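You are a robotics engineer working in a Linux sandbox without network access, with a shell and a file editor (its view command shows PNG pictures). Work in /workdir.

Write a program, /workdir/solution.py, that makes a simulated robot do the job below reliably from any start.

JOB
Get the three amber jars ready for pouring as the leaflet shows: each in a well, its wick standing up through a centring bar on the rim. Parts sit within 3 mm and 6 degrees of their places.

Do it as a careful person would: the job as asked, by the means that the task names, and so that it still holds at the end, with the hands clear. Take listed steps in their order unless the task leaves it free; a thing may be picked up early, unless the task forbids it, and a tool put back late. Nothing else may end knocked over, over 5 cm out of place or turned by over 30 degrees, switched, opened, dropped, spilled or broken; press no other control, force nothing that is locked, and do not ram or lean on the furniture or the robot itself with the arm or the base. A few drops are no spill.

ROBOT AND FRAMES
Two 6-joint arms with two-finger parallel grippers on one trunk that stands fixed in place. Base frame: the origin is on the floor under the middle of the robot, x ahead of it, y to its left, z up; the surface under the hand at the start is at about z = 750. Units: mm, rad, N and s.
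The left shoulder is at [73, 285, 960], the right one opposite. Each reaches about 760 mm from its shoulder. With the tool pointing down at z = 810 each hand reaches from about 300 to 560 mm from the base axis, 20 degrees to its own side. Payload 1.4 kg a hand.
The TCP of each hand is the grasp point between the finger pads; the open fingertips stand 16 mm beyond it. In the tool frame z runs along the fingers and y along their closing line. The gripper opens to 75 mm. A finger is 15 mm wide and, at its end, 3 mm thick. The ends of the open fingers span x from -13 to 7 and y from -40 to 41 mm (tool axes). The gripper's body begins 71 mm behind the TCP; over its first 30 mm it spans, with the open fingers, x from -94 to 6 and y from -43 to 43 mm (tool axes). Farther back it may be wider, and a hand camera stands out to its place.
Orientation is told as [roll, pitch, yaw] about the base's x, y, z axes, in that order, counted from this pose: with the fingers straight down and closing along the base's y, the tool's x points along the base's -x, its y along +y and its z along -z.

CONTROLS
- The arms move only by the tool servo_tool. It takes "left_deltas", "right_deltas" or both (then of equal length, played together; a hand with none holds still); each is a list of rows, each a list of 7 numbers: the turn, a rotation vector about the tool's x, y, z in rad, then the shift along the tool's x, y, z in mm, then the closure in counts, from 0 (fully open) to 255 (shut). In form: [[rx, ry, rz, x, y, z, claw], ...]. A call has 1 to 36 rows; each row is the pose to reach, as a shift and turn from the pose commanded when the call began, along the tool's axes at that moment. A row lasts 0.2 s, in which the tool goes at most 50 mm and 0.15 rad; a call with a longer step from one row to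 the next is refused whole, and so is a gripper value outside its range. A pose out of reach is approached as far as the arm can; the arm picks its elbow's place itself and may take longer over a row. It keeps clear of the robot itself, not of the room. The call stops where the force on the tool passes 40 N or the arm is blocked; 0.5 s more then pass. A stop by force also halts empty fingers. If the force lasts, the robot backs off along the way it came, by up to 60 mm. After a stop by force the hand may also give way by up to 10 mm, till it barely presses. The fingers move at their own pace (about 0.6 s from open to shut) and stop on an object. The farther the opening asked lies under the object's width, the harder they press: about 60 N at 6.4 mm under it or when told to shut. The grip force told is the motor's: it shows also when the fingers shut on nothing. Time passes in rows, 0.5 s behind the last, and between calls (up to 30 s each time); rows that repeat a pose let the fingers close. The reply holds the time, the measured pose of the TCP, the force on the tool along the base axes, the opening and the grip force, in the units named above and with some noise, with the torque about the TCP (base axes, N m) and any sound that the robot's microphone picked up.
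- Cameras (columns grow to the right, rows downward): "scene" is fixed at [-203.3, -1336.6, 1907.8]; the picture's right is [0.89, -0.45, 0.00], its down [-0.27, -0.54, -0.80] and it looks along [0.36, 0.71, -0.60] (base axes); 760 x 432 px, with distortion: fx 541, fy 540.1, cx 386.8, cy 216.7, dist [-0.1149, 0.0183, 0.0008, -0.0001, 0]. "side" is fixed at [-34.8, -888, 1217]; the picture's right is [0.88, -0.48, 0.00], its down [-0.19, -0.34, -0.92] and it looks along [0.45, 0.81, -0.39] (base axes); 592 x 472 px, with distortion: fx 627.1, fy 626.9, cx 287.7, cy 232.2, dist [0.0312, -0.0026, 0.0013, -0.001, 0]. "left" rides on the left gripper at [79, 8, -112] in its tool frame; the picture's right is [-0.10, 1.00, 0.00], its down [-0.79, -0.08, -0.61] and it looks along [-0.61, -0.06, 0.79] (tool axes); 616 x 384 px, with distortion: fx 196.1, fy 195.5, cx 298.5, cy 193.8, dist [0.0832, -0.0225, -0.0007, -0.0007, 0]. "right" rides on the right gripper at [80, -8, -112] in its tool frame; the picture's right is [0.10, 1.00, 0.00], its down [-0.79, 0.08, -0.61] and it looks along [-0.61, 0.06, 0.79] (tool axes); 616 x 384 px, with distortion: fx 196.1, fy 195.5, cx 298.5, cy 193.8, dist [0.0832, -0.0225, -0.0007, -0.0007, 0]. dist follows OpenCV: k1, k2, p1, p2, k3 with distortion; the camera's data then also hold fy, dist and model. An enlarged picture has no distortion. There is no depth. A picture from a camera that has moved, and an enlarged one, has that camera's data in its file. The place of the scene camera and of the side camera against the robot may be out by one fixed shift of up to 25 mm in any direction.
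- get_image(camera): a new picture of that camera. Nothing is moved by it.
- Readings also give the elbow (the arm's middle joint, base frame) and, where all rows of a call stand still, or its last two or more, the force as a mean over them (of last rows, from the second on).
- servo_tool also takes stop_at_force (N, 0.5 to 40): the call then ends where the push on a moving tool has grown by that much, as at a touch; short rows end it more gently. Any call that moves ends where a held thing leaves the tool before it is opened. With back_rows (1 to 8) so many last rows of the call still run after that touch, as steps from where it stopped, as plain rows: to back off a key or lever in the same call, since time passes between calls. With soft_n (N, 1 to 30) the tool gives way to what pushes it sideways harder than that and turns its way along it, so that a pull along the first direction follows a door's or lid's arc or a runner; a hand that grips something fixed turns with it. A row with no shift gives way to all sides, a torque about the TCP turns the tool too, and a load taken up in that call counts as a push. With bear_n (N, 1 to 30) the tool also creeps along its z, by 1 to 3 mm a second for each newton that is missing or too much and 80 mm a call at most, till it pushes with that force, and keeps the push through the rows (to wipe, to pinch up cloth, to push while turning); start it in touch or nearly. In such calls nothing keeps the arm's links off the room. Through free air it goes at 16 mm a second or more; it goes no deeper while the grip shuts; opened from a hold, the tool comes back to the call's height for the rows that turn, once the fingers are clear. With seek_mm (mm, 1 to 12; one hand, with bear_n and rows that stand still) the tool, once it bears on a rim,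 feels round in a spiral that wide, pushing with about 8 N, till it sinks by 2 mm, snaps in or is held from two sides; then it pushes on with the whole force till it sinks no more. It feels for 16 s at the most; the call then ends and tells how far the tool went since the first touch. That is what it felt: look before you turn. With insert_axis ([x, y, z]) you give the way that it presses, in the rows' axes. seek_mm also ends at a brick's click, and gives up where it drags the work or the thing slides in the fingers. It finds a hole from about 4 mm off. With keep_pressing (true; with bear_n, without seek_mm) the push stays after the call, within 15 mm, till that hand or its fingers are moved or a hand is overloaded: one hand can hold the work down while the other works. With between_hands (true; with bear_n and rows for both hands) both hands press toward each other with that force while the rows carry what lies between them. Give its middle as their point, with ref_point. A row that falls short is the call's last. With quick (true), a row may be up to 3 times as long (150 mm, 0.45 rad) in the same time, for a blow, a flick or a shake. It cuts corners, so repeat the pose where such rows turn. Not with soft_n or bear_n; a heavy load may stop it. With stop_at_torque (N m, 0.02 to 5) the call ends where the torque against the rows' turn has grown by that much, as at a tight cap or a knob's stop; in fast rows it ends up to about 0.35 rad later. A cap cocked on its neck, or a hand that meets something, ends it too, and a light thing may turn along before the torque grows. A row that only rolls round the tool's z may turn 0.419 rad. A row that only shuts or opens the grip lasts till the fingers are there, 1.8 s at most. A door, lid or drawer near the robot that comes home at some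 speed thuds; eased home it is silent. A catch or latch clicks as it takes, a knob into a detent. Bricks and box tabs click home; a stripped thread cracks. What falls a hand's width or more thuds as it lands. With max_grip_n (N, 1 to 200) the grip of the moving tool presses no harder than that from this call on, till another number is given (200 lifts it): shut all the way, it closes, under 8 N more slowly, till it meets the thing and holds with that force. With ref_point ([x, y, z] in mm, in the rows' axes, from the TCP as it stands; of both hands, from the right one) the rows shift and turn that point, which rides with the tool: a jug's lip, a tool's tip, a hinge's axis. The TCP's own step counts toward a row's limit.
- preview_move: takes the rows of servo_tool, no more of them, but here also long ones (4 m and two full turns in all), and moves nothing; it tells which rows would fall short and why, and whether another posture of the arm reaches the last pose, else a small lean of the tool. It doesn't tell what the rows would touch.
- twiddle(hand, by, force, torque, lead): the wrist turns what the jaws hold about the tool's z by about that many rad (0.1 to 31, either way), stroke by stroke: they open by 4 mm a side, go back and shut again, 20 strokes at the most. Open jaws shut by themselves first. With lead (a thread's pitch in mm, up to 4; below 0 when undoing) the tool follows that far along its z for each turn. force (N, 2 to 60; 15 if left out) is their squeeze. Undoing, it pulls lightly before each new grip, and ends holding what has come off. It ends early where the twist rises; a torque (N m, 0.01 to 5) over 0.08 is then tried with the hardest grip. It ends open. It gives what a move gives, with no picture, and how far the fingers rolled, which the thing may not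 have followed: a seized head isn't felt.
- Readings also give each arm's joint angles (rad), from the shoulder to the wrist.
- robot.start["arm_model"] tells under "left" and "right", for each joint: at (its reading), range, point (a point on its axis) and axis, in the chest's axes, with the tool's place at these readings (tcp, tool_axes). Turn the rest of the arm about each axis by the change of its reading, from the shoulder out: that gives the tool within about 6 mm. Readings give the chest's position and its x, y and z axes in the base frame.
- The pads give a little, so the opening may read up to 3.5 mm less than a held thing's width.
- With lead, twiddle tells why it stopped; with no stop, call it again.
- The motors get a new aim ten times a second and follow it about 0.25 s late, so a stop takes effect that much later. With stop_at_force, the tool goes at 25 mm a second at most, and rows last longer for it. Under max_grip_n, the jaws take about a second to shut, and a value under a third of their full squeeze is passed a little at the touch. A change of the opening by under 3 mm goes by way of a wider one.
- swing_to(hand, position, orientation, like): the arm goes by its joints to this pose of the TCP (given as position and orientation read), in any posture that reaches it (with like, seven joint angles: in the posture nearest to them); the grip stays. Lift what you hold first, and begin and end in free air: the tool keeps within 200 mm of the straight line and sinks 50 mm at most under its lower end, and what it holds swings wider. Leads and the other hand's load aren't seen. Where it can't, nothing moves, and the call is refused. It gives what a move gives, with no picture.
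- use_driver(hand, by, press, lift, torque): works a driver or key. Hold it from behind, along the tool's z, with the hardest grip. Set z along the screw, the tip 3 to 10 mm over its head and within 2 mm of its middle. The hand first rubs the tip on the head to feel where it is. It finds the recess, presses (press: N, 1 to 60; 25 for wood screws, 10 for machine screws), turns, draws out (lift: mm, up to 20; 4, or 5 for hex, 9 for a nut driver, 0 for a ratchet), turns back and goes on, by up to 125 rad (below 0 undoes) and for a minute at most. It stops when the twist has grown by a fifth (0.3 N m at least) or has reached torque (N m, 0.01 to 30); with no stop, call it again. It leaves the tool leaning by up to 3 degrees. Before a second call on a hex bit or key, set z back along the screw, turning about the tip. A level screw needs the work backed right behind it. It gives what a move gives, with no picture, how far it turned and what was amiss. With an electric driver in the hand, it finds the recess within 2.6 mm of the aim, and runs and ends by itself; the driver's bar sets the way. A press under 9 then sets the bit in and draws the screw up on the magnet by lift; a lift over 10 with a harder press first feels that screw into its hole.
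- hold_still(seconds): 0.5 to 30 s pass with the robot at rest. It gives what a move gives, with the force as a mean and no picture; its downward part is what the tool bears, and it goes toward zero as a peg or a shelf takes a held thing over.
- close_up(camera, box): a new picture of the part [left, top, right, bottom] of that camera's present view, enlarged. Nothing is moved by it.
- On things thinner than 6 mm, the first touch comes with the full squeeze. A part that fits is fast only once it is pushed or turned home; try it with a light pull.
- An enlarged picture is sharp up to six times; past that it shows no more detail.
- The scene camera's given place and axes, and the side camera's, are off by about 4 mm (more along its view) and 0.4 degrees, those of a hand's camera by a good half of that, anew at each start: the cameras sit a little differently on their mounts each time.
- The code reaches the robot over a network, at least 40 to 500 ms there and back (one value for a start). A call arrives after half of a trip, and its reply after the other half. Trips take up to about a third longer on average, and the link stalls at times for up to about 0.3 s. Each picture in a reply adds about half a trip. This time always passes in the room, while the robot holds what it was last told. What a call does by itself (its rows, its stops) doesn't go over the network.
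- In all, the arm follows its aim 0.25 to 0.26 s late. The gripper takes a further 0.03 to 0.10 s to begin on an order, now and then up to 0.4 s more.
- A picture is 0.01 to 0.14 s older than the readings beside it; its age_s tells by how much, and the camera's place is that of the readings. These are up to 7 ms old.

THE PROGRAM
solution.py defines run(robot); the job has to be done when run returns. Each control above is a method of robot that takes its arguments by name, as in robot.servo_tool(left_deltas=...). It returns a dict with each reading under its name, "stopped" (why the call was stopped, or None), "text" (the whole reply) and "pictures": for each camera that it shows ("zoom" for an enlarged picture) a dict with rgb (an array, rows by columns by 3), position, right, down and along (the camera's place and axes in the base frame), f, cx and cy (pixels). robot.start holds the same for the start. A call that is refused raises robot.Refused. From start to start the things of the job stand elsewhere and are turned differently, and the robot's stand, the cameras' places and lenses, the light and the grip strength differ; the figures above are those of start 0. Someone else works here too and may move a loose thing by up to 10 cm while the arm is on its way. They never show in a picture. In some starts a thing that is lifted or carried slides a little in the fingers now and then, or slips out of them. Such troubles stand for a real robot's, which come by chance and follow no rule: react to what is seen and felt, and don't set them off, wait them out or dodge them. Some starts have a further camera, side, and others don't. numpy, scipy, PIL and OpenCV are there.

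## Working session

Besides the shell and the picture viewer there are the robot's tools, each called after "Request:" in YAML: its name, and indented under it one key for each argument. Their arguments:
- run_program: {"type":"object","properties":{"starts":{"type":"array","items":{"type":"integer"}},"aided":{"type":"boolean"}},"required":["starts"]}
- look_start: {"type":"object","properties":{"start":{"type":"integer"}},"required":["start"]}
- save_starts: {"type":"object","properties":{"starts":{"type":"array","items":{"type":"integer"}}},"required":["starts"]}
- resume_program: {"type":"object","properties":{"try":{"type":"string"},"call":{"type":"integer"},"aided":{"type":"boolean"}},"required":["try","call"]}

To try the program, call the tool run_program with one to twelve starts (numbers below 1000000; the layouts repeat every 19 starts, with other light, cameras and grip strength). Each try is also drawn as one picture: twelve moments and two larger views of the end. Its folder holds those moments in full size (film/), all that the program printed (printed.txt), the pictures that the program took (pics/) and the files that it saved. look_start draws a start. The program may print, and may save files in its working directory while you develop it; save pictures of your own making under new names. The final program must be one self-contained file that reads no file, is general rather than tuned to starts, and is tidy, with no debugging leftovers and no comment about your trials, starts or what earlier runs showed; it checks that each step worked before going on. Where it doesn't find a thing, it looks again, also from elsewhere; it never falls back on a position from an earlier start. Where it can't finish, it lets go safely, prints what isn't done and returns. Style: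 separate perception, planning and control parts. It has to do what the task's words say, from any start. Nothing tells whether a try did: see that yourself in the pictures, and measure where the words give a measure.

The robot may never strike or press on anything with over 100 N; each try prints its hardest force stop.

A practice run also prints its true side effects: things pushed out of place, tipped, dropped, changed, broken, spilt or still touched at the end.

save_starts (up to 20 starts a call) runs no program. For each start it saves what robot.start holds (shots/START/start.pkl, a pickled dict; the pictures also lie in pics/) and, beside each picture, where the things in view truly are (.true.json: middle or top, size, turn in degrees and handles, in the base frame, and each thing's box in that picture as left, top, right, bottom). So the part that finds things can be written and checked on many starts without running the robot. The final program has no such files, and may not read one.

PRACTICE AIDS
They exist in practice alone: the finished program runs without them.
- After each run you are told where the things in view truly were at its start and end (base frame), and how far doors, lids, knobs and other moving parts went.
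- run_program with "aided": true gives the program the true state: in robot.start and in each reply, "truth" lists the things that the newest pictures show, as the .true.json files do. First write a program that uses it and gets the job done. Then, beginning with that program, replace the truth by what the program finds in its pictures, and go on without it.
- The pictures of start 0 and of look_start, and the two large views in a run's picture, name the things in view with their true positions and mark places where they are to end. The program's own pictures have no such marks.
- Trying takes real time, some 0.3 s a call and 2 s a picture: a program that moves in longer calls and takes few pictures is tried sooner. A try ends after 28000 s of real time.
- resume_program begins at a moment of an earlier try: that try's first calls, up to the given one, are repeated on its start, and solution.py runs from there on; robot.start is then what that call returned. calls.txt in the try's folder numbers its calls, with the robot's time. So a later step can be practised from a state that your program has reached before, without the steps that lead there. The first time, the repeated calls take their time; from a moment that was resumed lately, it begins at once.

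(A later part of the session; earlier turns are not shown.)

View /workdir/pics/a.png

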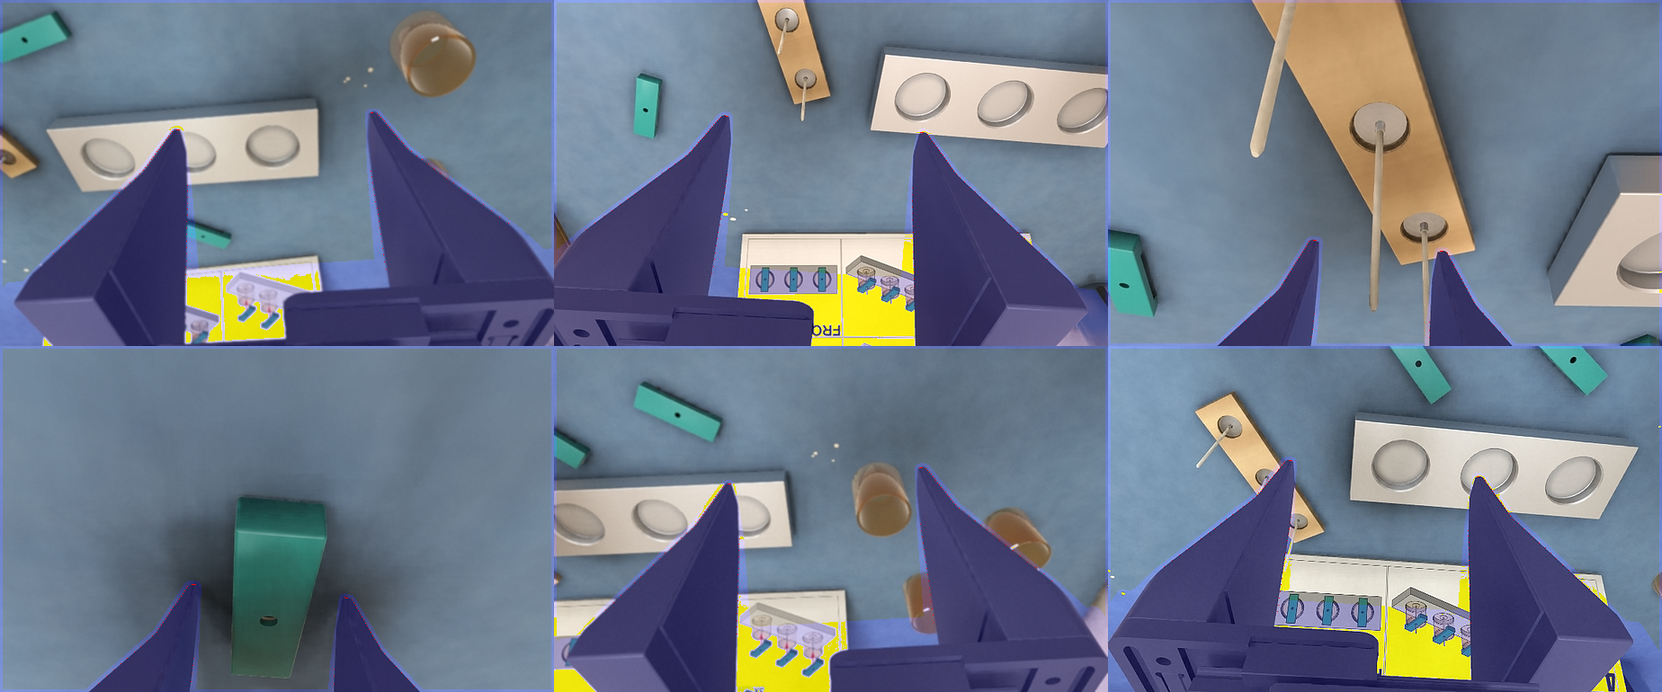

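```bash
cd /workdir && ls . src dev runs && cat build.py && cat src/a_geometry.py
```

```text
.:
build.py
dev
lay.py
mont.py
pics
runs
shots
solution.py
src
start0

dev:
fing.py
kin.py
kin0.py
plot.py
poses.pkl
show.py
sol.py
t1.py
t2.py
t3.py
t4.py
t5.py
t6.py

runs:
002_start0
003_start0
004_start0
004_start5
004_start7
005_start0
006_start0
007_start0
007_start10
007_start14
007_start2
007_start3
007_start7

src:
a_geometry.py
b_shapes.py
c_vision.py
import glob,sys
parts=[open(f).read().strip('\n') for f in sorted(glob.glob('/workdir/src/*.py'))]
s='\n\n\n'.join(parts)+'\n'
open('/workdir/dev/sol.py','w').write(s)
extra=''.join('\n\n'+open('/workdir/dev/'+a+'.py').read() for a in sys.argv[1:])
open('/workdir/solution.py','w').write(s+extra)
"""Makes three votive jars ready for pouring: jars into the wells of the cooling plate, a wick
into each jar, and a centring bar over each wick, lying across the plate.

Perception fits edge models of the parts to the pictures and keeps them, together with the
errors of the arms and cameras, in one Kalman filter. Planning chooses hand, grasp and route
with a model of the arms. Control moves the soft arms under the eye of the hand cameras.
Lengths are in mm, angles in rad, and poses are 4 x 4 matrices.
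"""
from collections import namedtuple

import cv2
import numpy as np
from scipy.linalg import block_diag
from scipy.spatial.transform import Rotation

# ======================================================================================
# Geometry
# ======================================================================================

DEG = np.pi / 180
TABLE_Z = 750.0
SIDES = ("left", "right")
X, Y, Z = np.eye(3)
FINGERS_DOWN = np.diag([-1.0, 1.0, -1.0, 1.0])


def shift(x=0.0, y=0.0, z=0.0):
    """Translation; arrays give a stack of poses."""
    offset = np.stack(np.broadcast_arrays(x, y, z), axis=-1)
    pose = np.tile(np.eye(4), offset.shape[:-1] + (1, 1))
    pose[..., :3, 3] = offset
    return pose


def turn(axis, angle):
    """Rotation about "x", "y" or "z"; an array of angles gives a stack of poses."""
    i, j = {"x": (1, 2), "y": (2, 0), "z": (0, 1)}[axis]
    pose = np.tile(np.eye(4), np.shape(angle) + (1, 1))
    pose[..., i, i] = pose[..., j, j] = np.cos(angle)
    pose[..., j, i] = np.sin(angle)
    pose[..., i, j] = -np.sin(angle)
    return pose


def invert(pose):
    return np.linalg.inv(pose)


def carry(pose, points):
    """Points (..., n, 3) of a frame, expressed in the frame that the pose is given in."""
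    return points @ np.swapaxes(pose[..., :3, :3], -1, -2) + pose[..., None, :3, 3]


def to_pose(step):
    """Pose from a shift and a rotation vector."""
    pose = shift(*step[:3])
    pose[:3, :3] = Rotation.from_rotvec(step[3:]).as_matrix()
    return pose


def to_step(pose):
    return np.r_[pose[:3, 3], Rotation.from_matrix(pose[:3, :3]).as_rotvec()]


def unit(vectors):
    return vectors / (np.linalg.norm(vectors, axis=-1, keepdims=True) + 1e-12)


def heading(pose):
    return np.arctan2(pose[..., 1, 0], pose[..., 0, 0])


def tilt(pose):
    return np.arccos(np.clip(pose[..., 2, 2], -1, 1))


def apart(first, second):
    """Level distance between two poses."""
    return np.linalg.norm(first[..., :2, 3] - second[..., :2, 3], axis=-1)


def ramp(value, low, high):
    return np.clip((value - low) / (high - low), 0, 1)


class Kinematics:
    """One arm: base turn, shoulder, elbow, wrist pitch, wrist yaw and tool roll."""

    SHOULDER, UPPER_ARM, FOREARM, ELBOW_KINK = 20.0, 264.0, 252.24, 0.2402
    WRIST, HAND, CRANK = 73.9, 166.6, 44.0
    LOWEST = np.array([-1.3, -0.6, 0.62, -1.47, 0.35, -1.95])
    HIGHEST = np.array([1.4, 1.95, 2.75, 1.47, 2.79, 1.95])

    def __init__(self, side, start):
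        self.sign = 1 if side == "right" else -1
        self.base = np.add(start["chest position"], start["arm_model"][side]["point"][0])

    def links(self, joints):
        """Frames of the elbow, the wrist and the tool."""
        q = np.moveaxis(np.asarray(joints, float), -1, 0)
        shoulder = shift(*self.base) @ turn("z", self.sign * q[0]) @ shift(x=self.SHOULDER)
        elbow = (shoulder @ turn("y", q[1]) @ shift(z=self.UPPER_ARM)
                 @ turn("y", q[2] - self.ELBOW_KINK))
        wrist = elbow @ shift(z=self.FOREARM) @ turn("y", q[3] + self.ELBOW_KINK)
        tool = (wrist @ shift(z=self.WRIST) @ turn("x", self.sign * (q[4] - np.pi / 2))
                @ turn("z", self.sign * q[5]) @ shift(x=self.CRANK, z=self.HAND))
        return elbow, wrist, tool

    def forward(self, joints):
        return self.links(joints)[2]

    def inverse(self, pose):
        """Joint angles for a tool pose, whatever their limits; out of reach, a straight arm."""
        centre = carry(pose, np.array([[-self.CRANK, 0, -self.HAND]]))[..., 0, :] - self.base
        swing = np.arctan2(centre[..., 1], centre[..., 0])
        local = turn("z", -swing) @ pose
        pitch = np.arctan2(local[..., 0, 2], local[..., 2, 2]) % (2 * np.pi)
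        yaw = -np.arcsin(np.clip(local[..., 1, 2], -1, 1))
        roll = np.arctan2(local[..., 1, 0], local[..., 1, 1])
        out = np.hypot(centre[..., 0], centre[..., 1]) - self.SHOULDER - self.WRIST * np.sin(pitch)
        up = centre[..., 2] - self.WRIST * np.cos(pitch)
        upper, fore = self.UPPER_ARM, self.FOREARM
        cosine = (out ** 2 + up ** 2 - upper ** 2 - fore ** 2) / (2 * upper * fore)
        bend = np.arccos(np.clip(cosine, -1, 1))
        lift = np.arctan2(out, up) - np.arctan2(fore * np.sin(bend), upper + fore * np.cos(bend))
        return np.stack([self.sign * swing, lift, bend + self.ELBOW_KINK, pitch - lift - bend,
                         np.pi / 2 + self.sign * yaw, self.sign * roll], axis=-1)

    def margin(self, joints):
        """How far the joint nearest to a limit is inside it."""
        return np.minimum(joints - self.LOWEST, self.HIGHEST - joints).min(axis=-1)
```

```bash
cd /workdir && cat src/b_shapes.py && cat src/c_vision.py
```

```text
# ======================================================================================
# Perception: shapes of the parts
# ======================================================================================

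# Weights of red, green and blue that are larger inside an edge than outside it.
LIGHTER = np.array([0.35, 0.35, 0.3])
PALER = np.array([0.9, 0.3, -0.2])
WARMER = np.array([1.0, 0.0, -1.0])
GREENER = np.array([-1.0, 2.0, -1.0])
ANY_TINT = np.zeros(3)

Edges = namedtuple("Edges", "points tangents outward tints")


def join(pieces):
    return Edges(*(np.concatenate(field) for field in zip(*pieces)))


def edge(points, tangents, outward, tint, eye, rounding):
    """Edge samples; round a rounded edge, the contour that the eye sees."""
    tangents = np.broadcast_to(tangents, points.shape)
    across = np.cross(tangents, eye - points)
    distance = np.linalg.norm(across, axis=1, keepdims=True)
    across = unit(across) * np.sign(np.sum(across * outward, axis=1, keepdims=True))
    reach = rounding / np.sqrt(1 - np.minimum(rounding / distance, 0.9) ** 2)
    return Edges(points + reach * across, tangents, across, np.broadcast_to(tint, points.shape))


def line(start, end, outward, tint, eye, rounding=0.0, spacing=2.5):
    start, span = np.array(start, float), np.subtract(end, start, dtype=float)
    count = max(2, int(np.linalg.norm(span) / spacing))
    points = start + np.outer((np.arange(count) + 0.5) / count, span)
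    return edge(points, unit(span), outward, tint, eye, rounding)


def arc(centre, radius, tint, eye, middle=0.0, half=np.pi, rounding=0.0, spacing=2.5):
    count = max(6, int(2 * half * radius / spacing))
    angles = middle + half * ((2 * np.arange(count) + 1) / count - 1)
    radial = np.c_[np.cos(angles), np.sin(angles), np.zeros(count)]
    return edge(np.add(centre, radius * radial), np.cross(Z, radial), radial, tint, eye, rounding)


def rectangle(half_x, half_y, z, tint, eye, spacing):
    return [line(sign * out * reach - along * (half - 2) + z * Z,
                 sign * out * reach + along * (half - 2) + z * Z, sign * out, tint, eye, 0, spacing)
            for out, reach, along, half in ((X, half_x, Y, half_y), (Y, half_y, X, half_x))
            for sign in (-1, 1)]


def beyond(excess):
    """Signed distance from a solid, given how far a point exceeds each of its bounds."""
    return np.linalg.norm(np.maximum(excess, 0), axis=-1) + np.minimum(excess.max(axis=-1), 0)


def box_distance(points, size):
    half = np.divide(size, 2)
    return beyond(np.abs(points - half * Z) - half)


def cylinder_distance(points, radius, height):
    return beyond(np.stack([np.hypot(points[..., 0], points[..., 1]) - radius,
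                            np.abs(points[..., 2] - height / 2) - height / 2], axis=-1))


class Shape:
    """A part in its own frame, whose origin is the middle of its foot."""

    name = ""
    size = (0.0, 0.0, 0.0)
    is_round = False

    def distance(self, points):
        return box_distance(points, self.size)

    def corners(self):
        return np.array([[x, y, z] for x in (-0.5, 0.5) for y in (-0.5, 0.5)
                         for z in (0, 1)]) * self.size

    def spins(self):
        """The turns about its axis that leave the part as it is."""
        return turn("z", np.arange(0, 360, 10 if self.is_round else 180) * DEG)


class Plate(Shape):
    name = "cooling plate"
    size = (270.0, 85.0, 24.0)
    WELLS = (-88.0, 0.0, 88.0)
    WELL_FLOOR, WELL_MOUTH, BEVEL = 10.0, 28.4, 0.4

    def edges(self, eye):
        length, width, top = self.size
        outline = rectangle(length / 2 - self.BEVEL, width / 2 - self.BEVEL, top, PALER, eye, 4)
        wells = [arc((x, 0, top), self.WELL_MOUTH, -LIGHTER, eye, spacing=6) for x in self.WELLS]
        return join(outline + wells)


class Stand(Shape):
    name = "wick stand"
    size = (170.0, 40.0, 10.0)
    POCKETS = (-60.0, 0.0, 60.0)
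    POCKET_FLOOR, POCKET_MOUTH, BEVEL = 6.0, 11.5, 0.3

    def edges(self, eye):
        length, width, top = self.size
        outline = rectangle(length / 2 - self.BEVEL, width / 2 - self.BEVEL, top, PALER, eye, 3)
        pockets = [arc((x, 0, top), self.POCKET_MOUTH, -PALER, eye, spacing=5)
                   for x in self.POCKETS]
        return join(outline + pockets)


class Jar(Shape):
    name = "jar"
    size = (52.0, 52.0, 58.0)
    is_round = True
    RADIUS, MOUTH, HEIGHT, FLOOR, ROUNDING = 26.0, 23.0, 58.0, 6.0, 0.8

    def distance(self, points):
        return cylinder_distance(points, self.RADIUS, self.HEIGHT)

    def edges(self, eye):
        toward = np.arctan2(eye[1], eye[0])
        near = np.arccos(min(0.99, self.RADIUS / np.hypot(eye[0], eye[1])))
        side = unit(np.cross(Z, eye))
        core, soft = self.RADIUS - self.ROUNDING, self.ROUNDING
        pieces = [line(2 * Z, (self.HEIGHT - 2) * Z, sign * side, WARMER, eye, self.RADIUS)
                  for sign in (-1, 1)]
        pieces += [
            arc(soft * Z, core, WARMER, eye, toward, near, soft),
            arc((self.HEIGHT - soft) * Z, core, WARMER, eye, toward + np.pi, np.pi - near, soft),
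            arc(self.HEIGHT * Z, self.MOUTH, GREENER, eye, toward, 0.7 * near, spacing=2)]
        return join(pieces)


class Wick(Shape):
    name = "wick"
    size = (20.0, 20.0, 83.0)
    is_round = True
    TAB, TAB_TOP, STEM, HEIGHT = 10.0, 0.5, 1.3, 83.0

    def distance(self, points):
        return np.minimum(cylinder_distance(points, self.STEM, self.HEIGHT),
                          cylinder_distance(points, self.TAB, 2 * self.TAB_TOP))

    def edges(self, eye):
        side = unit(np.cross(Z, eye))
        tip = self.HEIGHT * Z
        pieces = [line(18 * Z, tip - 3 * Z, sign * side, LIGHTER, eye, self.STEM, spacing=2)
                  for sign in (-1, 1)]
        pieces += [line(tip - 0.2 * side, tip + 0.2 * side, Z, LIGHTER, eye, spacing=0.065),
                   arc(self.TAB_TOP * Z, self.TAB, ANY_TINT, eye, np.arctan2(eye[1], eye[0]),
                       0.9 * np.pi, spacing=1.2)]
        return join(pieces)


class Bar(Shape):
    name = "centring bar"
    size = (72.0, 22.0, 12.0)
    ARCH, SPAN, HOLE, ROUNDING = 5.0, 23.0, 3.0, 1.0

    def edges(self, eye):
        soft = self.ROUNDING
        x, y, top = self.size[0] / 2 - soft, self.size[1] / 2 - soft, self.size[2] - soft
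        pieces = [arc(self.size[2] * Z, self.HOLE, -GREENER, eye, spacing=1.2)]
        for sign in (-1, 1):
            level = soft if sign * eye[0] > x else top
            pieces.append(line((sign * x, 1 - y, level), (sign * x, y - 1, level), sign * X,
                               GREENER, eye, soft, spacing=1.2))
            half, level = (self.SPAN, self.ARCH + soft / 2) if sign * eye[1] > y else (x - 1, top)
            pieces.append(line((-half, sign * y, level), (half, sign * y, level), sign * Y,
                               GREENER, eye, soft, spacing=2))
        return join(pieces)


class Fingers(Shape):
    """The two fingers in the tool frame; their corners are given from the plane of the pad."""

    name = "fingers"
    BACK = np.array([[5.5, 2.8, 14.5], [5.5, 6.3, -6.0], [5.5, 24.0, -48.0]])
    SLOPE = np.array([[-12.0, 0.0, 6.0], [-45.0, 0.0, -28.0]])
    TIP = np.array([[4.5, 0.8, 15.8], [4.5, 2.0, 15.8]])
    HEEL = np.array([[-94.0, 0.0, -55.0], [-94.0, 25.0, -55.0], [6.0, 0.0, -62.0],
                     [6.0, 26.0, -62.0]])

    def __init__(self, opening):
        self.opening = opening

    def spread(self, corners, sign):
        return (corners + self.opening / 2 * Y) * [1, sign, 1]

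    def blocks(self):
        """Convex pieces that together make up the fingers and the gripper's body."""
        tip = np.vstack([self.BACK[:2], self.BACK[:2] * [1, 0, 1], self.TIP, self.SLOPE[:1]])
        root = np.vstack([self.BACK[1:], self.BACK[1:] * [1, 0, 1], self.SLOPE, self.HEEL])
        body = np.array([[x, y, z] for x in (-94, 10) for y in (-62, 62) for z in (-60, -125)])
        return [self.spread(part, sign) for part in (tip, root) for sign in (-1, 1)] + [body]

    def edges(self, eye):
        pieces = []
        for sign in (-1, 1):
            back, slope, tip = (self.spread(c, sign) for c in (self.BACK, self.SLOPE, self.TIP))
            pieces += [line(*back[:2], sign * Y, -LIGHTER, eye, spacing=1.5),
                       line(*back[1:], sign * Y, -LIGHTER, eye),
                       line(*slope, -sign * Y, -LIGHTER, eye),
                       line(*tip, Z, -LIGHTER, eye, spacing=0.2)]
        return join(pieces)


PLATE, STAND, JAR, WICK, BAR = Plate(), Stand(), Jar(), Wick(), Bar()
# ======================================================================================
# Perception: fitting a shape to a picture
# ======================================================================================

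Fit = namedtuple("Fit", "step covariance support")
LEAST_CONTRAST = 0.035


def sample(image, pixels):
    """Values of an image at a (rows, columns, 2) array of pixel positions."""
    pixels = pixels.astype(np.float32)
    return cv2.remap(image, pixels[..., 0], pixels[..., 1], cv2.INTER_LINEAR)


class View:
    """A picture without distortion, with a mask of the pixels that the gripper leaves free."""

    def __init__(self, camera, picture):
        self.camera = camera
        self.focal = picture["f"]
        self.centre = np.array([picture["cx"], picture["cy"]]) - 0.5
        self.rgb = np.asarray(picture["rgb"], np.float32)
        self.inside = np.ones(self.rgb.shape[:2], np.float32)
        if picture.get("dist") is not None:
            self._undistort(picture)
        self.inside = cv2.erode(self.inside, np.ones((7, 7)), borderValue=0)
        self.free = self.inside.copy()
        self.smooth = cv2.GaussianBlur(self.rgb, (0, 0), 0.8)

    def _undistort(self, picture):
        ideal = np.array([[self.focal, 0, self.centre[0]], [0, self.focal, self.centre[1]], Z])
        lens = ideal.copy()
        lens[1, 1] = picture.get("fy", self.focal)
        pixels, _ = cv2.initUndistortRectifyMap(lens, np.array(picture["dist"], float), None,
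                                                ideal, self.rgb.shape[1::-1], cv2.CV_32FC2)
        self.rgb, self.inside = sample(self.rgb, pixels), sample(self.inside, pixels)

    def project(self, points):
        """Pixels of points in the camera's frame; those behind it fall outside the picture."""
        pixels = self.focal * points[..., :2] / np.maximum(points[..., 2:], 1.0) + self.centre
        return np.where(points[..., 2:] > 1.0, np.clip(pixels, -5000, 5000), -5000)

    def cover(self, corners):
        """Marks a convex block, given in the camera's frame, as hiding what is behind it."""
        hull = cv2.convexHull(np.round(self.project(corners)).astype(np.int32))
        cv2.fillConvexPoly(self.free, hull, 0)
        cv2.polylines(self.free, [hull], True, 0, thickness=int(4 + self.focal / 120))


class EdgeFitter:
    """Finds the step from a shape's expected pose in the camera to the pose that is seen."""

    LEAST_SAMPLES = 14
    INDEPENDENT_SAMPLES = 14

    def __init__(self, view, shape, pose, covariance, hidden):
        self.view, self.shape, self.pose, self.hidden = view, shape, pose, hidden
        self.covariance = covariance
        self.mask = view.inside if isinstance(shape, Fingers) else view.free

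    def fit(self):
        """A Fit, or None if too little of the shape is in view."""
        step = self._search()
        if step is None:
            return None
        prior = invert(self.covariance)
        for reach in (7.0, 5.0, 3.5, 2.5, 2.5):
            edges, pixels, normals, motion = self._contour(step)
            if len(pixels) < self.LEAST_SAMPLES:
                return None
            offsets, found = self._nearest_edges(pixels, normals, edges.tints, reach)
            slopes = np.einsum("nk,nkj->nj", normals, motion)
            depth = np.median(carry(self.pose, edges.points)[:, 2])
            noise = np.hypot(0.35, 0.1 * self.view.focal / depth)
            share = min(1.0, self.INDEPENDENT_SAMPLES / len(pixels)) / noise ** 2
            change = np.zeros(6)
            for width in np.linspace(reach / 1.5, reach / 3.5, 4):
                misfit = offsets - slopes @ change
                weights = found * share / (1 + (misfit / width) ** 2) ** 2
                information = prior + slopes.T @ (weights[:, None] * slopes)
                change = np.linalg.solve(information, slopes.T @ (weights * offsets) - prior @ step)
            step = step + change
        support = np.mean(found & (np.abs(offsets - slopes @ change) < 2.5 * noise))
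        return Fit(step, invert(information), support)

    def _contour(self, step):
        """Visible edge samples, their pixels, outward normals and motion per unit of step."""
        pose = self.pose @ to_pose(step)
        edges = self.shape.edges(invert(pose)[:3, 3])
        spots = carry(pose, edges.points)
        visible = (sample(self.mask, self.view.project(spots)[None])[0] > 0.99) & ~self.hidden(spots)
        edges = Edges(*(field[visible] for field in edges))

        def pixels_of(points):
            return self.view.project(carry(pose, points))

        pixels = pixels_of(edges.points)
        normals = unit(pixels_of(edges.points + 0.01 * edges.tangents) - pixels)[:, ::-1] * [1, -1]
        outward = pixels_of(edges.points + 0.01 * edges.outward) - pixels
        normals *= np.sign(np.sum(normals * outward, axis=1, keepdims=True))
        moves = [X, Y, Z] + [np.cross(axis, edges.points) for axis in (X, Y, Z)]
        motion = np.stack([pixels_of(edges.points + 1e-4 * m) - pixels for m in moves], -1) / 1e-4
        return edges, pixels, normals, motion

    @staticmethod
    def _contrast(inner, outer, brightness, tints):
        """Contrast across edges in the sense of their tints; the edges are on the first axis."""
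        change = (inner - outer) / (brightness + 12)
        signed = np.einsum("nsk,nk->ns", change, tints)
        return np.where(tints.any(axis=1)[:, None], signed, 0.7 * np.linalg.norm(change, axis=2))

    def _nearest_edges(self, pixels, normals, tints, reach):
        """Offset along each normal to the best edge, and whether there is one."""
        offsets = np.arange(-reach - 1.5, reach + 1.6, 0.5)
        spots = pixels[:, None] + offsets[:, None] * normals[:, None]
        along = (normals[:, ::-1] * [1, -1])[:, None]
        profile = sum(sample(self.view.smooth, spots + k * along) for k in (-1.2, 0, 1.2)) / 3
        brightness = profile.mean(axis=(1, 2), keepdims=True)
        contrast = self._contrast(profile[:, :-4], profile[:, 4:], brightness, tints)
        before, here, after = contrast[:, :-2], contrast[:, 1:-1], contrast[:, 2:]
        offsets = offsets[3:-3]
        peaks = here * ((here >= before) & (here >= after) & (here > LEAST_CONTRAST))
        best = np.arange(len(pixels)), np.argmax(peaks * np.exp(-(offsets / reach) ** 2), axis=1)
        bend = np.minimum(before - 2 * here + after, -1e-9)[best]
        return offsets[best[1]] + np.clip((before - after)[best] / bend, -1, 1) / 4, peaks[best] > 0

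    def _search(self, trials=1500):
        """Annealed random search among the poses that the covariance allows."""
        random = np.random.default_rng(0)
        root = np.linalg.cholesky(self.covariance)
        best, spread = np.zeros(6), 1.3 * np.eye(6)
        blur = None
        while blur is None or blur > 1.2:
            edges, pixels, normals, motion = self._contour(root @ best)
            if len(pixels) < self.LEAST_SAMPLES:
                return None
            motion = motion @ root
            if blur is None:
                blur = np.sqrt(np.mean(np.sum(motion ** 2, axis=2))) / 1.5
            blur = float(np.clip(blur / 1.6, 1.2, 8.0))
            image = cv2.GaussianBlur(self.view.rgb, (0, 0), 0.6 * blur)
            moves = random.normal(size=(trials, 6)) @ spread.T
            moves[0] = 0
            spots = pixels[:, None] + np.swapaxes(motion @ moves.T, 1, 2)
            inner = sample(image, spots - blur * normals[:, None])
            outer = sample(image, spots + blur * normals[:, None])
            brightness = (inner + outer).mean(axis=2, keepdims=True) / 2
            contrast = np.tanh(5 * self._contrast(inner, outer, brightness, edges.tints))
            scores = (np.mean(contrast * sample(self.mask, spots), axis=0)
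                      - 0.004 * np.sum((best + moves) ** 2, axis=1))
            elite = moves[np.argsort(-scores)[:40]]
            best = best + elite[0]
            spread = np.linalg.cholesky(1.2 * np.cov(elite.T) + 0.03 * spread @ spread.T)
        return root @ best
```

View /workdir/start0/pics/000_scene.png

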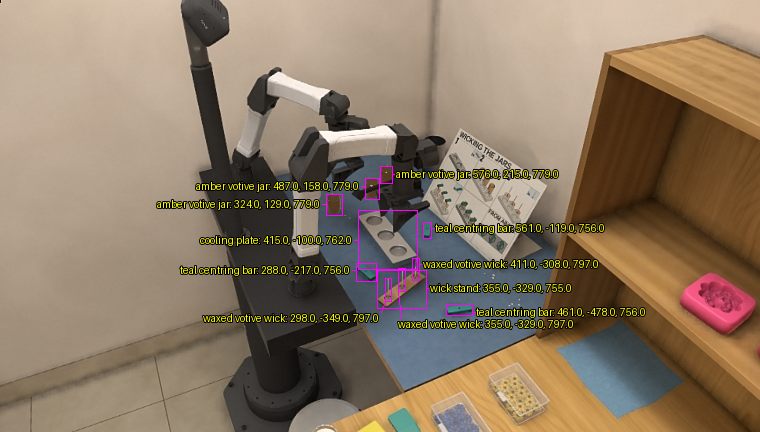

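```bash
cd /workdir && cat lay.py && python lay.py | cut -c1-260 && cat dev/t6.py && cat dev/kin.py && ls runs/007_start0 runs/007_start0/pics | head -60
```

```text
import json,glob,pickle,numpy as np
def truth(s):
    T={}
    for f in glob.glob(f'shots/{s}/pics/*.true.json'):
        for t in json.load(open(f))['things']:
            if 'centre' in t and 'size' in t: T[(t['name'],tuple(t['centre']))]=t
    return [T[k] for k in sorted(T)]
if __name__=='__main__':
  for s in range(19):
    d=pickle.load(open(f'shots/{s}/start.pkl','rb'))
    print(s,d['left_position'],d['right_position'],np.round(d['left_orientation'],1),np.round(d['right_orientation'],1))
    print('   ',[(k,np.round(p['position']).astype(int).tolist() if k[0]=='s' else '',p['rgb'].shape[:2],p['f']) for k,p in d['pictures'].items() if k!='left'])
    by={}
    for t in truth(s): by.setdefault(t['name'],[]).append(t)
    o=''
    for n,ts in by.items():
        if n in('amber votive jar','cooling plate','teal centring bar','wick stand','leaflet'):
            o+=' '+n.split()[-1]+str([(int(t['centre'][0]),int(t['centre'][1]),int(t['yaw']))[:2 if 'jar' in n else 3] for t in ts]).replace(' ','')
    print('   ',o)
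0 [273.0, 7.3, 973.7] [325.8, -297.4, 1003.4] [-0. -0. -0.] [ 0. -0.  0.]
    [('scene', [-203, -1337, 1908], (432, 760), 541.0), ('right', '', (384, 616), 196.1), ('side', [-35, -888, 1217], (472, 592), 627.1)]
     jar[(324,129),(487,158),(576,215)] plate[(415,-100,-90)] bar[(288,-217,103),(461,-478,-15),(561,-119,56)] stand[(355,-329,-70)]
1 [262.7, 82.8, 1021.7] [326.4, -220.8, 997.0] [ 0. -0. -0.] [ 0. -0.  0.]
    [('scene', [300, 45, 1734], (432, 760), 477.3), ('right', '', (384, 616), 196.1), ('side', [237, -791, 1069], (472, 592), 557.7)]
     jar[(415,240),(564,276),(625,158)] plate[(515,-50,-90)] bar[(391,-95,139),(475,-221,169),(643,-124,-24)] stand[(514,-300,-78)]
2 [271.8, 38.8, 973.2] [295.8, -153.6, 972.9] [-0. -0. -0.] [ 0. -0.  0.]
    [('scene', [696, -262, 2086], (432, 760), 541.0), ('right', '', (384, 616), 196.1), ('side', [10, -1214, 1372], (472, 592), 649.1)]
     jar[(350,166),(504,225),(535,-20)] plate[(415,-100,-90)] leaflet[(711,-124,-90)] bar[(279,-31,-5),(283,-345,-96),(431,-458,-46)] stand[(417,-305,-78)]
3 [267.8, 58.6, 972.6] [227.7, -498.2, 1007.0] [ 0. -0. -0.] [-0.  0. -0.]
    [('scene', [283, 39, 1778], (432, 760), 413.9), ('right', '', (384, 616), 196.1), ('side', [168, -924, 1072], (472, 592), 643.9)]
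     jar[(408,117),(566,238),(627,-155)] plate[(515,-100,-90)] bar[(390,-108,-111),(600,-322,-139),(674,-245,81)] stand[(464,-322,-68)]
4 [268.2, 58.1, 972.6] [243.3, -480.6, 1018.9] [-0. -0. -0.] [-0. -0. -0.]
    [('scene', [650, 207, 2089], (432, 760), 541.0), ('right', '', (384, 616), 196.1), ('side', [-464, -1341, 1596], (472, 592), 649.1)]
     jar[(321,234),(355,142),(468,264)] plate[(465,-50,-90)] bar[(317,-68,-122),(387,-29,-97),(480,-401,-38)]
5 [271.2, 39.3, 973.0] [308.4, -245.6, 1020.8] [ 0. -0. -0.] [ 0. -0.  0.]
    [('scene', [469, -143, 1780], (432, 760), 525.9), ('right', '', (384, 616), 196.1), ('side', [-72, -776, 1198], (472, 592), 598.2)]
     jar[(371,174),(571,203),(595,8)] plate[(465,-50,-90)] bar[(361,-126,-66),(445,-428,39),(525,-347,104)] stand[(458,-243,-90)]
6 [317.7, 100.7, 973.9] [326.0, -220.6, 994.8] [-0. -0. -0.] [0. 0. 0.]
    [('scene', [245, -273, 1783], (432, 760), 541.0), ('right', '', (384, 616), 196.1), ('side', [43, -835, 1093], (472, 592), 649.1)]
     jar[(351,314),(387,205),(541,174)] plate[(465,-50,-90)] bar[(329,-322,91),(436,-384,-166),(616,-160,42)] stand[(543,-255,-91)]
7 [258.0, 85.4, 998.7] [345.9, -189.6, 972.7] [-0.  0. -0.] [ 0. -0.  0.]
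    [('scene', [7, 234, 2052], (432, 760), 541.0), ('right', '', (384, 616), 196.1), ('side', [64, -786, 1062], (472, 592), 523.7)]
     jar[(375,271),(413,143),(571,191)] plate[(365,-50,-90)] leaflet[(688,-97,-95)] bar[(235,-138,138),(260,-273,54),(527,-144,-105)] stand[(404,-247,-90)]
8 [278.0, 335.6, 1028.4] [309.7, -370.9, 969.8] [ 0.  0. -0.] [-0.  0. -0.]
    [('scene', [438, 5, 1839], (432, 760), 399.0), ('right', '', (384, 616), 196.1), ('side', [967, -565, 1178], (472, 592), 428.6)]
     jar[(294,407),(359,502),(537,413)] plate[(470,258,-45)] bar[(371,127,-8),(546,322,36),(677,-54,-12)]
9 [264.7, 68.2, 997.5] [322.4, -221.0, 998.9] [-0. -0. -0.] [0. 0. 0.]
    [('scene', [122, -370, 2070], (432, 760), 536.9), ('right', '', (384, 616), 196.1), ('side', [34, -1100, 1419], (472, 592), 649.1)]
     jar[(447,209),(611,48),(636,-66)] plate[(465,-50,-90)] bar[(335,-333,-4),(338,-250,130),(348,-101,-177)] stand[(485,-297,-64)]
10 [264.9, 71.5, 972.3] [329.0, -217.2, 972.6] [ 0. -0. -0.] [ 0. -0.  0.]
    [('scene', [616, 13, 1747], (432, 760), 489.8), ('right', '', (384, 616), 196.1), ('side', [68, -907, 1053], (472, 592), 649.1)]
     jar[(394,129),(458,280),(556,197)] plate[(415,-100,-90)] leaflet[(650,-117,-90)] bar[(287,-448,-33),(306,-54,-121),(323,-185,-135)] stand[(448,-321,-60)]
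11 [313.3, 117.9, 972.4] [244.5, -478.9, 1012.5] [ 0. -0. -0.] [-0.  0. -0.]
    [('scene', [160, 314, 2042], (432, 760), 541.0), ('right', '', (384, 616), 196.1), ('side', [177, -934, 1091], (472, 592), 649.1)]
     jar[(397,237),(543,135),(563,28)] plate[(465,-50,-90)] bar[(348,0,0),(354,-190,1),(383,-276,-137)]
12 [290.9, 414.6, 969.0] [335.8, -266.1, 972.4] [0. 0. 0.] [ 0. -0.  0.]
    [('scene', [339, -119, 1838], (432, 760), 369.6), ('right', '', (384, 616), 196.1), ('side', [150, -870, 1089], (472, 592), 625.6)]
     jar[(433,217),(453,120),(675,117)] plate[(565,0,-90)] bar[(515,-439,39),(561,-324,138),(665,-266,120)] stand[(485,-228,-110)]
13 [296.6, 401.3, 969.6] [212.6, -513.6, 971.2] [0. 0. 0.] [-0.  0. -0.]
    [('scene', [76, 123, 1795], (432, 760), 497.7), ('right', '', (384, 616), 196.1), ('side', [531, -941, 1235], (472, 592), 467.8)]
     jar[(451,194),(538,144),(594,-58)] bar[(298,-343,124),(332,-422,-21),(693,-411,-117)]
14 [273.7, 14.3, 973.6] [281.5, -274.7, 1027.5] [-0. -0. -0.] [0. 0. 0.]
    [('scene', [427, 29, 1763], (432, 760), 528.9), ('right', '', (384, 616), 196.1), ('side', [115, -936, 1192], (472, 592), 649.1)]
     jar[(324,145),(567,48),(576,-165)] plate[(465,-50,-90)] bar[(429,-382,-95),(505,-332,175),(586,-472,42)] stand[(490,-246,-86)]
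15 [272.5, 25.4, 973.1] [206.8, -517.0, 970.9] [-0. -0. -0.] [-0.  0. -0.]
    [('scene', [103, -273, 2134], (432, 760), 541.0), ('right', '', (384, 616), 196.1), ('side', [182, -970, 1086], (472, 592), 644.7)]
     jar[(325,192),(438,263),(603,-40)] plate[(465,-50,-90)] bar[(315,-414,-86),(377,-453,93),(529,-411,69)]
16 [279.2, 439.4, 1001.1] [245.7, -487.1, 971.0] [0. 0. 0.] [-0.  0. -0.]
    [('scene', [156, -22, 1830], (432, 760), 514.0), ('right', '', (384, 616), 196.1), ('side', [-723, -1111, 1481], (472, 592), 649.1)]
     jar[(432,133),(484,408),(549,257)] bar[(439,-412,178),(606,-371,-114),(704,-383,25)]
17 [272.2, 36.4, 973.1] [223.8, -504.2, 971.2] [-0. -0. -0.] [-0.  0. -0.]
    [('scene', [202, -44, 1768], (432, 760), 541.0), ('right', '', (384, 616), 196.1), ('side', [555, -935, 1215], (472, 592), 577.2)]
     jar[(539,135),(580,-103),(591,244)] plate[(465,-50,-90)] bar[(355,-297,-96),(505,-442,41),(593,-369,-62)]
18 [268.1, 55.1, 972.7] [303.3, -250.8, 999.8] [ 0. -0. -0.] [ 0. -0.  0.]
    [('scene', [169, 154, 1690], (432, 760), 535.5), ('right', '', (384, 616), 196.1), ('side', [163, -853, 1131], (472, 592), 590.1)]
     jar[(331,163),(547,197),(579,9)] plate[(465,-50,-90)] bar[(328,-365,-127),(335,-282,-144),(470,-312,-143)] stand[(518,-231,-89)]
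from t3 import *
np.set_printoptions(precision=4)
for h in('right','left'):
    A=[]
    for s in range(19):
        d=pickle.load(open(f'../shots/{s}/start.pkl','rb'));p=d['pictures'][h];R,c=cam(p);Rt=rpy2R(d[h+'_orientation'])
        A.append([*(Rt.T@(c-d[h+'_position'])),*Rot.from_matrix(Rt.T@R).as_rotvec(),p['f'],p['cx'],p['cy'],p['dist'][0]])
    print(h,np.mean(A,0),np.std(A,0))
np.set_printoptions(precision=1)
L=pickle.load(open('../runs/003_start0/log.pkl','rb'));ims=[]
for l in L:
    if l['kind']=='pic' and l['box']==[215,130,385,230]:
        p=l['r']['pictures']['zoom'];im=p['rgb'].copy();f=im.astype(float)
        m=((f.max(2)<90)&(f[...,2]<f[...,0]*1.25+3)&(f[...,1]<f[...,0]*1.3)).astype(np.uint8); m=cv2.morphologyEx(m,cv2.MORPH_OPEN,np.ones((3,3)))
        print(l['last']['right_opening'],p['f'],p['cx'],p['cy'])
        for c in cv2.findContours(m[:310],cv2.RETR_EXTERNAL,cv2.CHAIN_APPROX_NONE)[0]:
            if cv2.contourArea(c)>2000: print('  ',cv2.approxPolyDP(c,1.2,True)[:,0].tolist())
        ims.append(np.clip(255*(im/255.)**.5,0,255).astype(np.uint8))
L=pickle.load(open('../runs/007_start2/log.pkl','rb'))
ims=[ims[2]]+[np.clip(255*(l['r']['pictures']['zoom']['rgb']/255.)**.7,0,255).astype(np.uint8) for l in L if l.get('tag')=='fingers'][1:]
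mont(ims,'../pics/a.png',2,1.3)
import numpy as np
from scipy.spatial.transform import Rotation as Rot
DOWN=np.diag([-1.,1.,-1.])
def rpy2R(o): return Rot.from_euler('xyz',o).as_matrix()@DOWN
def Rx(a): c,s=np.cos(a),np.sin(a); return np.array([[1,0,0],[0,c,-s],[0,s,c]])
def Ry(a): c,s=np.cos(a),np.sin(a); return np.array([[c,0,s],[0,1,0],[-s,0,c]])
def Rz(a): c,s=np.cos(a),np.sin(a); return np.array([[c,-s,0],[s,c,0],[0,0,1]])
P0=np.array([20,264,252.24,0.2402,73.9,166.6,44.,0.])
def q6(r,h):
    q=np.array(r[h+'_joint angles'])[[0,1,3,4,5,6]]
    return q
def fk(q,h,P=P0):
    s=1 if h=='right' else -1
    R=Rz(s*q[0]); p=np.array([60,-300.*s,960])+R@[P[0],0,0]
    p=p+R@Ry(q[1])@[0,0,P[1]]+R@Ry(q[1]+q[2]-P[3])@[0,0,P[2]]
    R=R@Ry(q[1]+q[2]+q[3]); p=p+R@[0,0,P[4]]
    R=R@Rx(s*(q[4]-np.pi/2))@Rz(s*q[5])
    return p+R@[P[6],P[7]*s,P[5]],R
def ik(p,R,h,P=P0):
    s=1 if h=='right' else -1
    w=p-R@[P[6],P[7]*s,P[5]]-[60,-300.*s,960]
    a=np.arctan2(w[1],w[0]); M=Rz(a).T@R
    b=np.arctan2(M[0,2],M[2,2])%(2*np.pi); c=-np.arcsin(M[1,2]); e=np.arctan2(M[1,0],M[1,1])
    r=np.hypot(w[0],w[1])-P[0]-P[4]*np.sin(b); z=w[2]-P[4]*np.cos(b)
    el=np.arccos((r*r+z*z-P[1]**2-P[2]**2)/(2*P[1]*P[2]))
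    sh=np.arctan2(r,z)-np.arctan2(P[2]*np.sin(el),P[1]+P[2]*np.cos(el))
    return np.array([s*a,sh,el+P[3],b-sh-el-P[3],np.pi/2+s*c,s*e])
runs/007_start0:
calls.txt
film
film.png
log.pkl
log.txt
pics
printed.txt
solution.py

runs/007_start0/pics:
000_left.json
000_left.png
000_right.json
000_right.png
000_scene.json
000_scene.png
000_side.json
000_side.png
001_zoom.json
001_zoom.png
002_zoom.json
002_zoom.png
011_left.json
011_left.png
012_zoom.json
012_zoom.png
019_zoom.json
019_zoom.png
021_zoom.json
021_zoom.png
025_zoom.json
025_zoom.png
041_right.json
041_right.png
042_zoom.json
042_zoom.png
049_zoom.json
049_zoom.png
051_zoom.json
051_zoom.png
055_zoom.json
055_zoom.png
071_right.json
071_right.png
072_zoom.json
072_zoom.png
078_zoom.json
078_zoom.png
081_zoom.json
081_zoom.png
084_zoom.json
084_zoom.png
095_scene.json
095_scene.png
```

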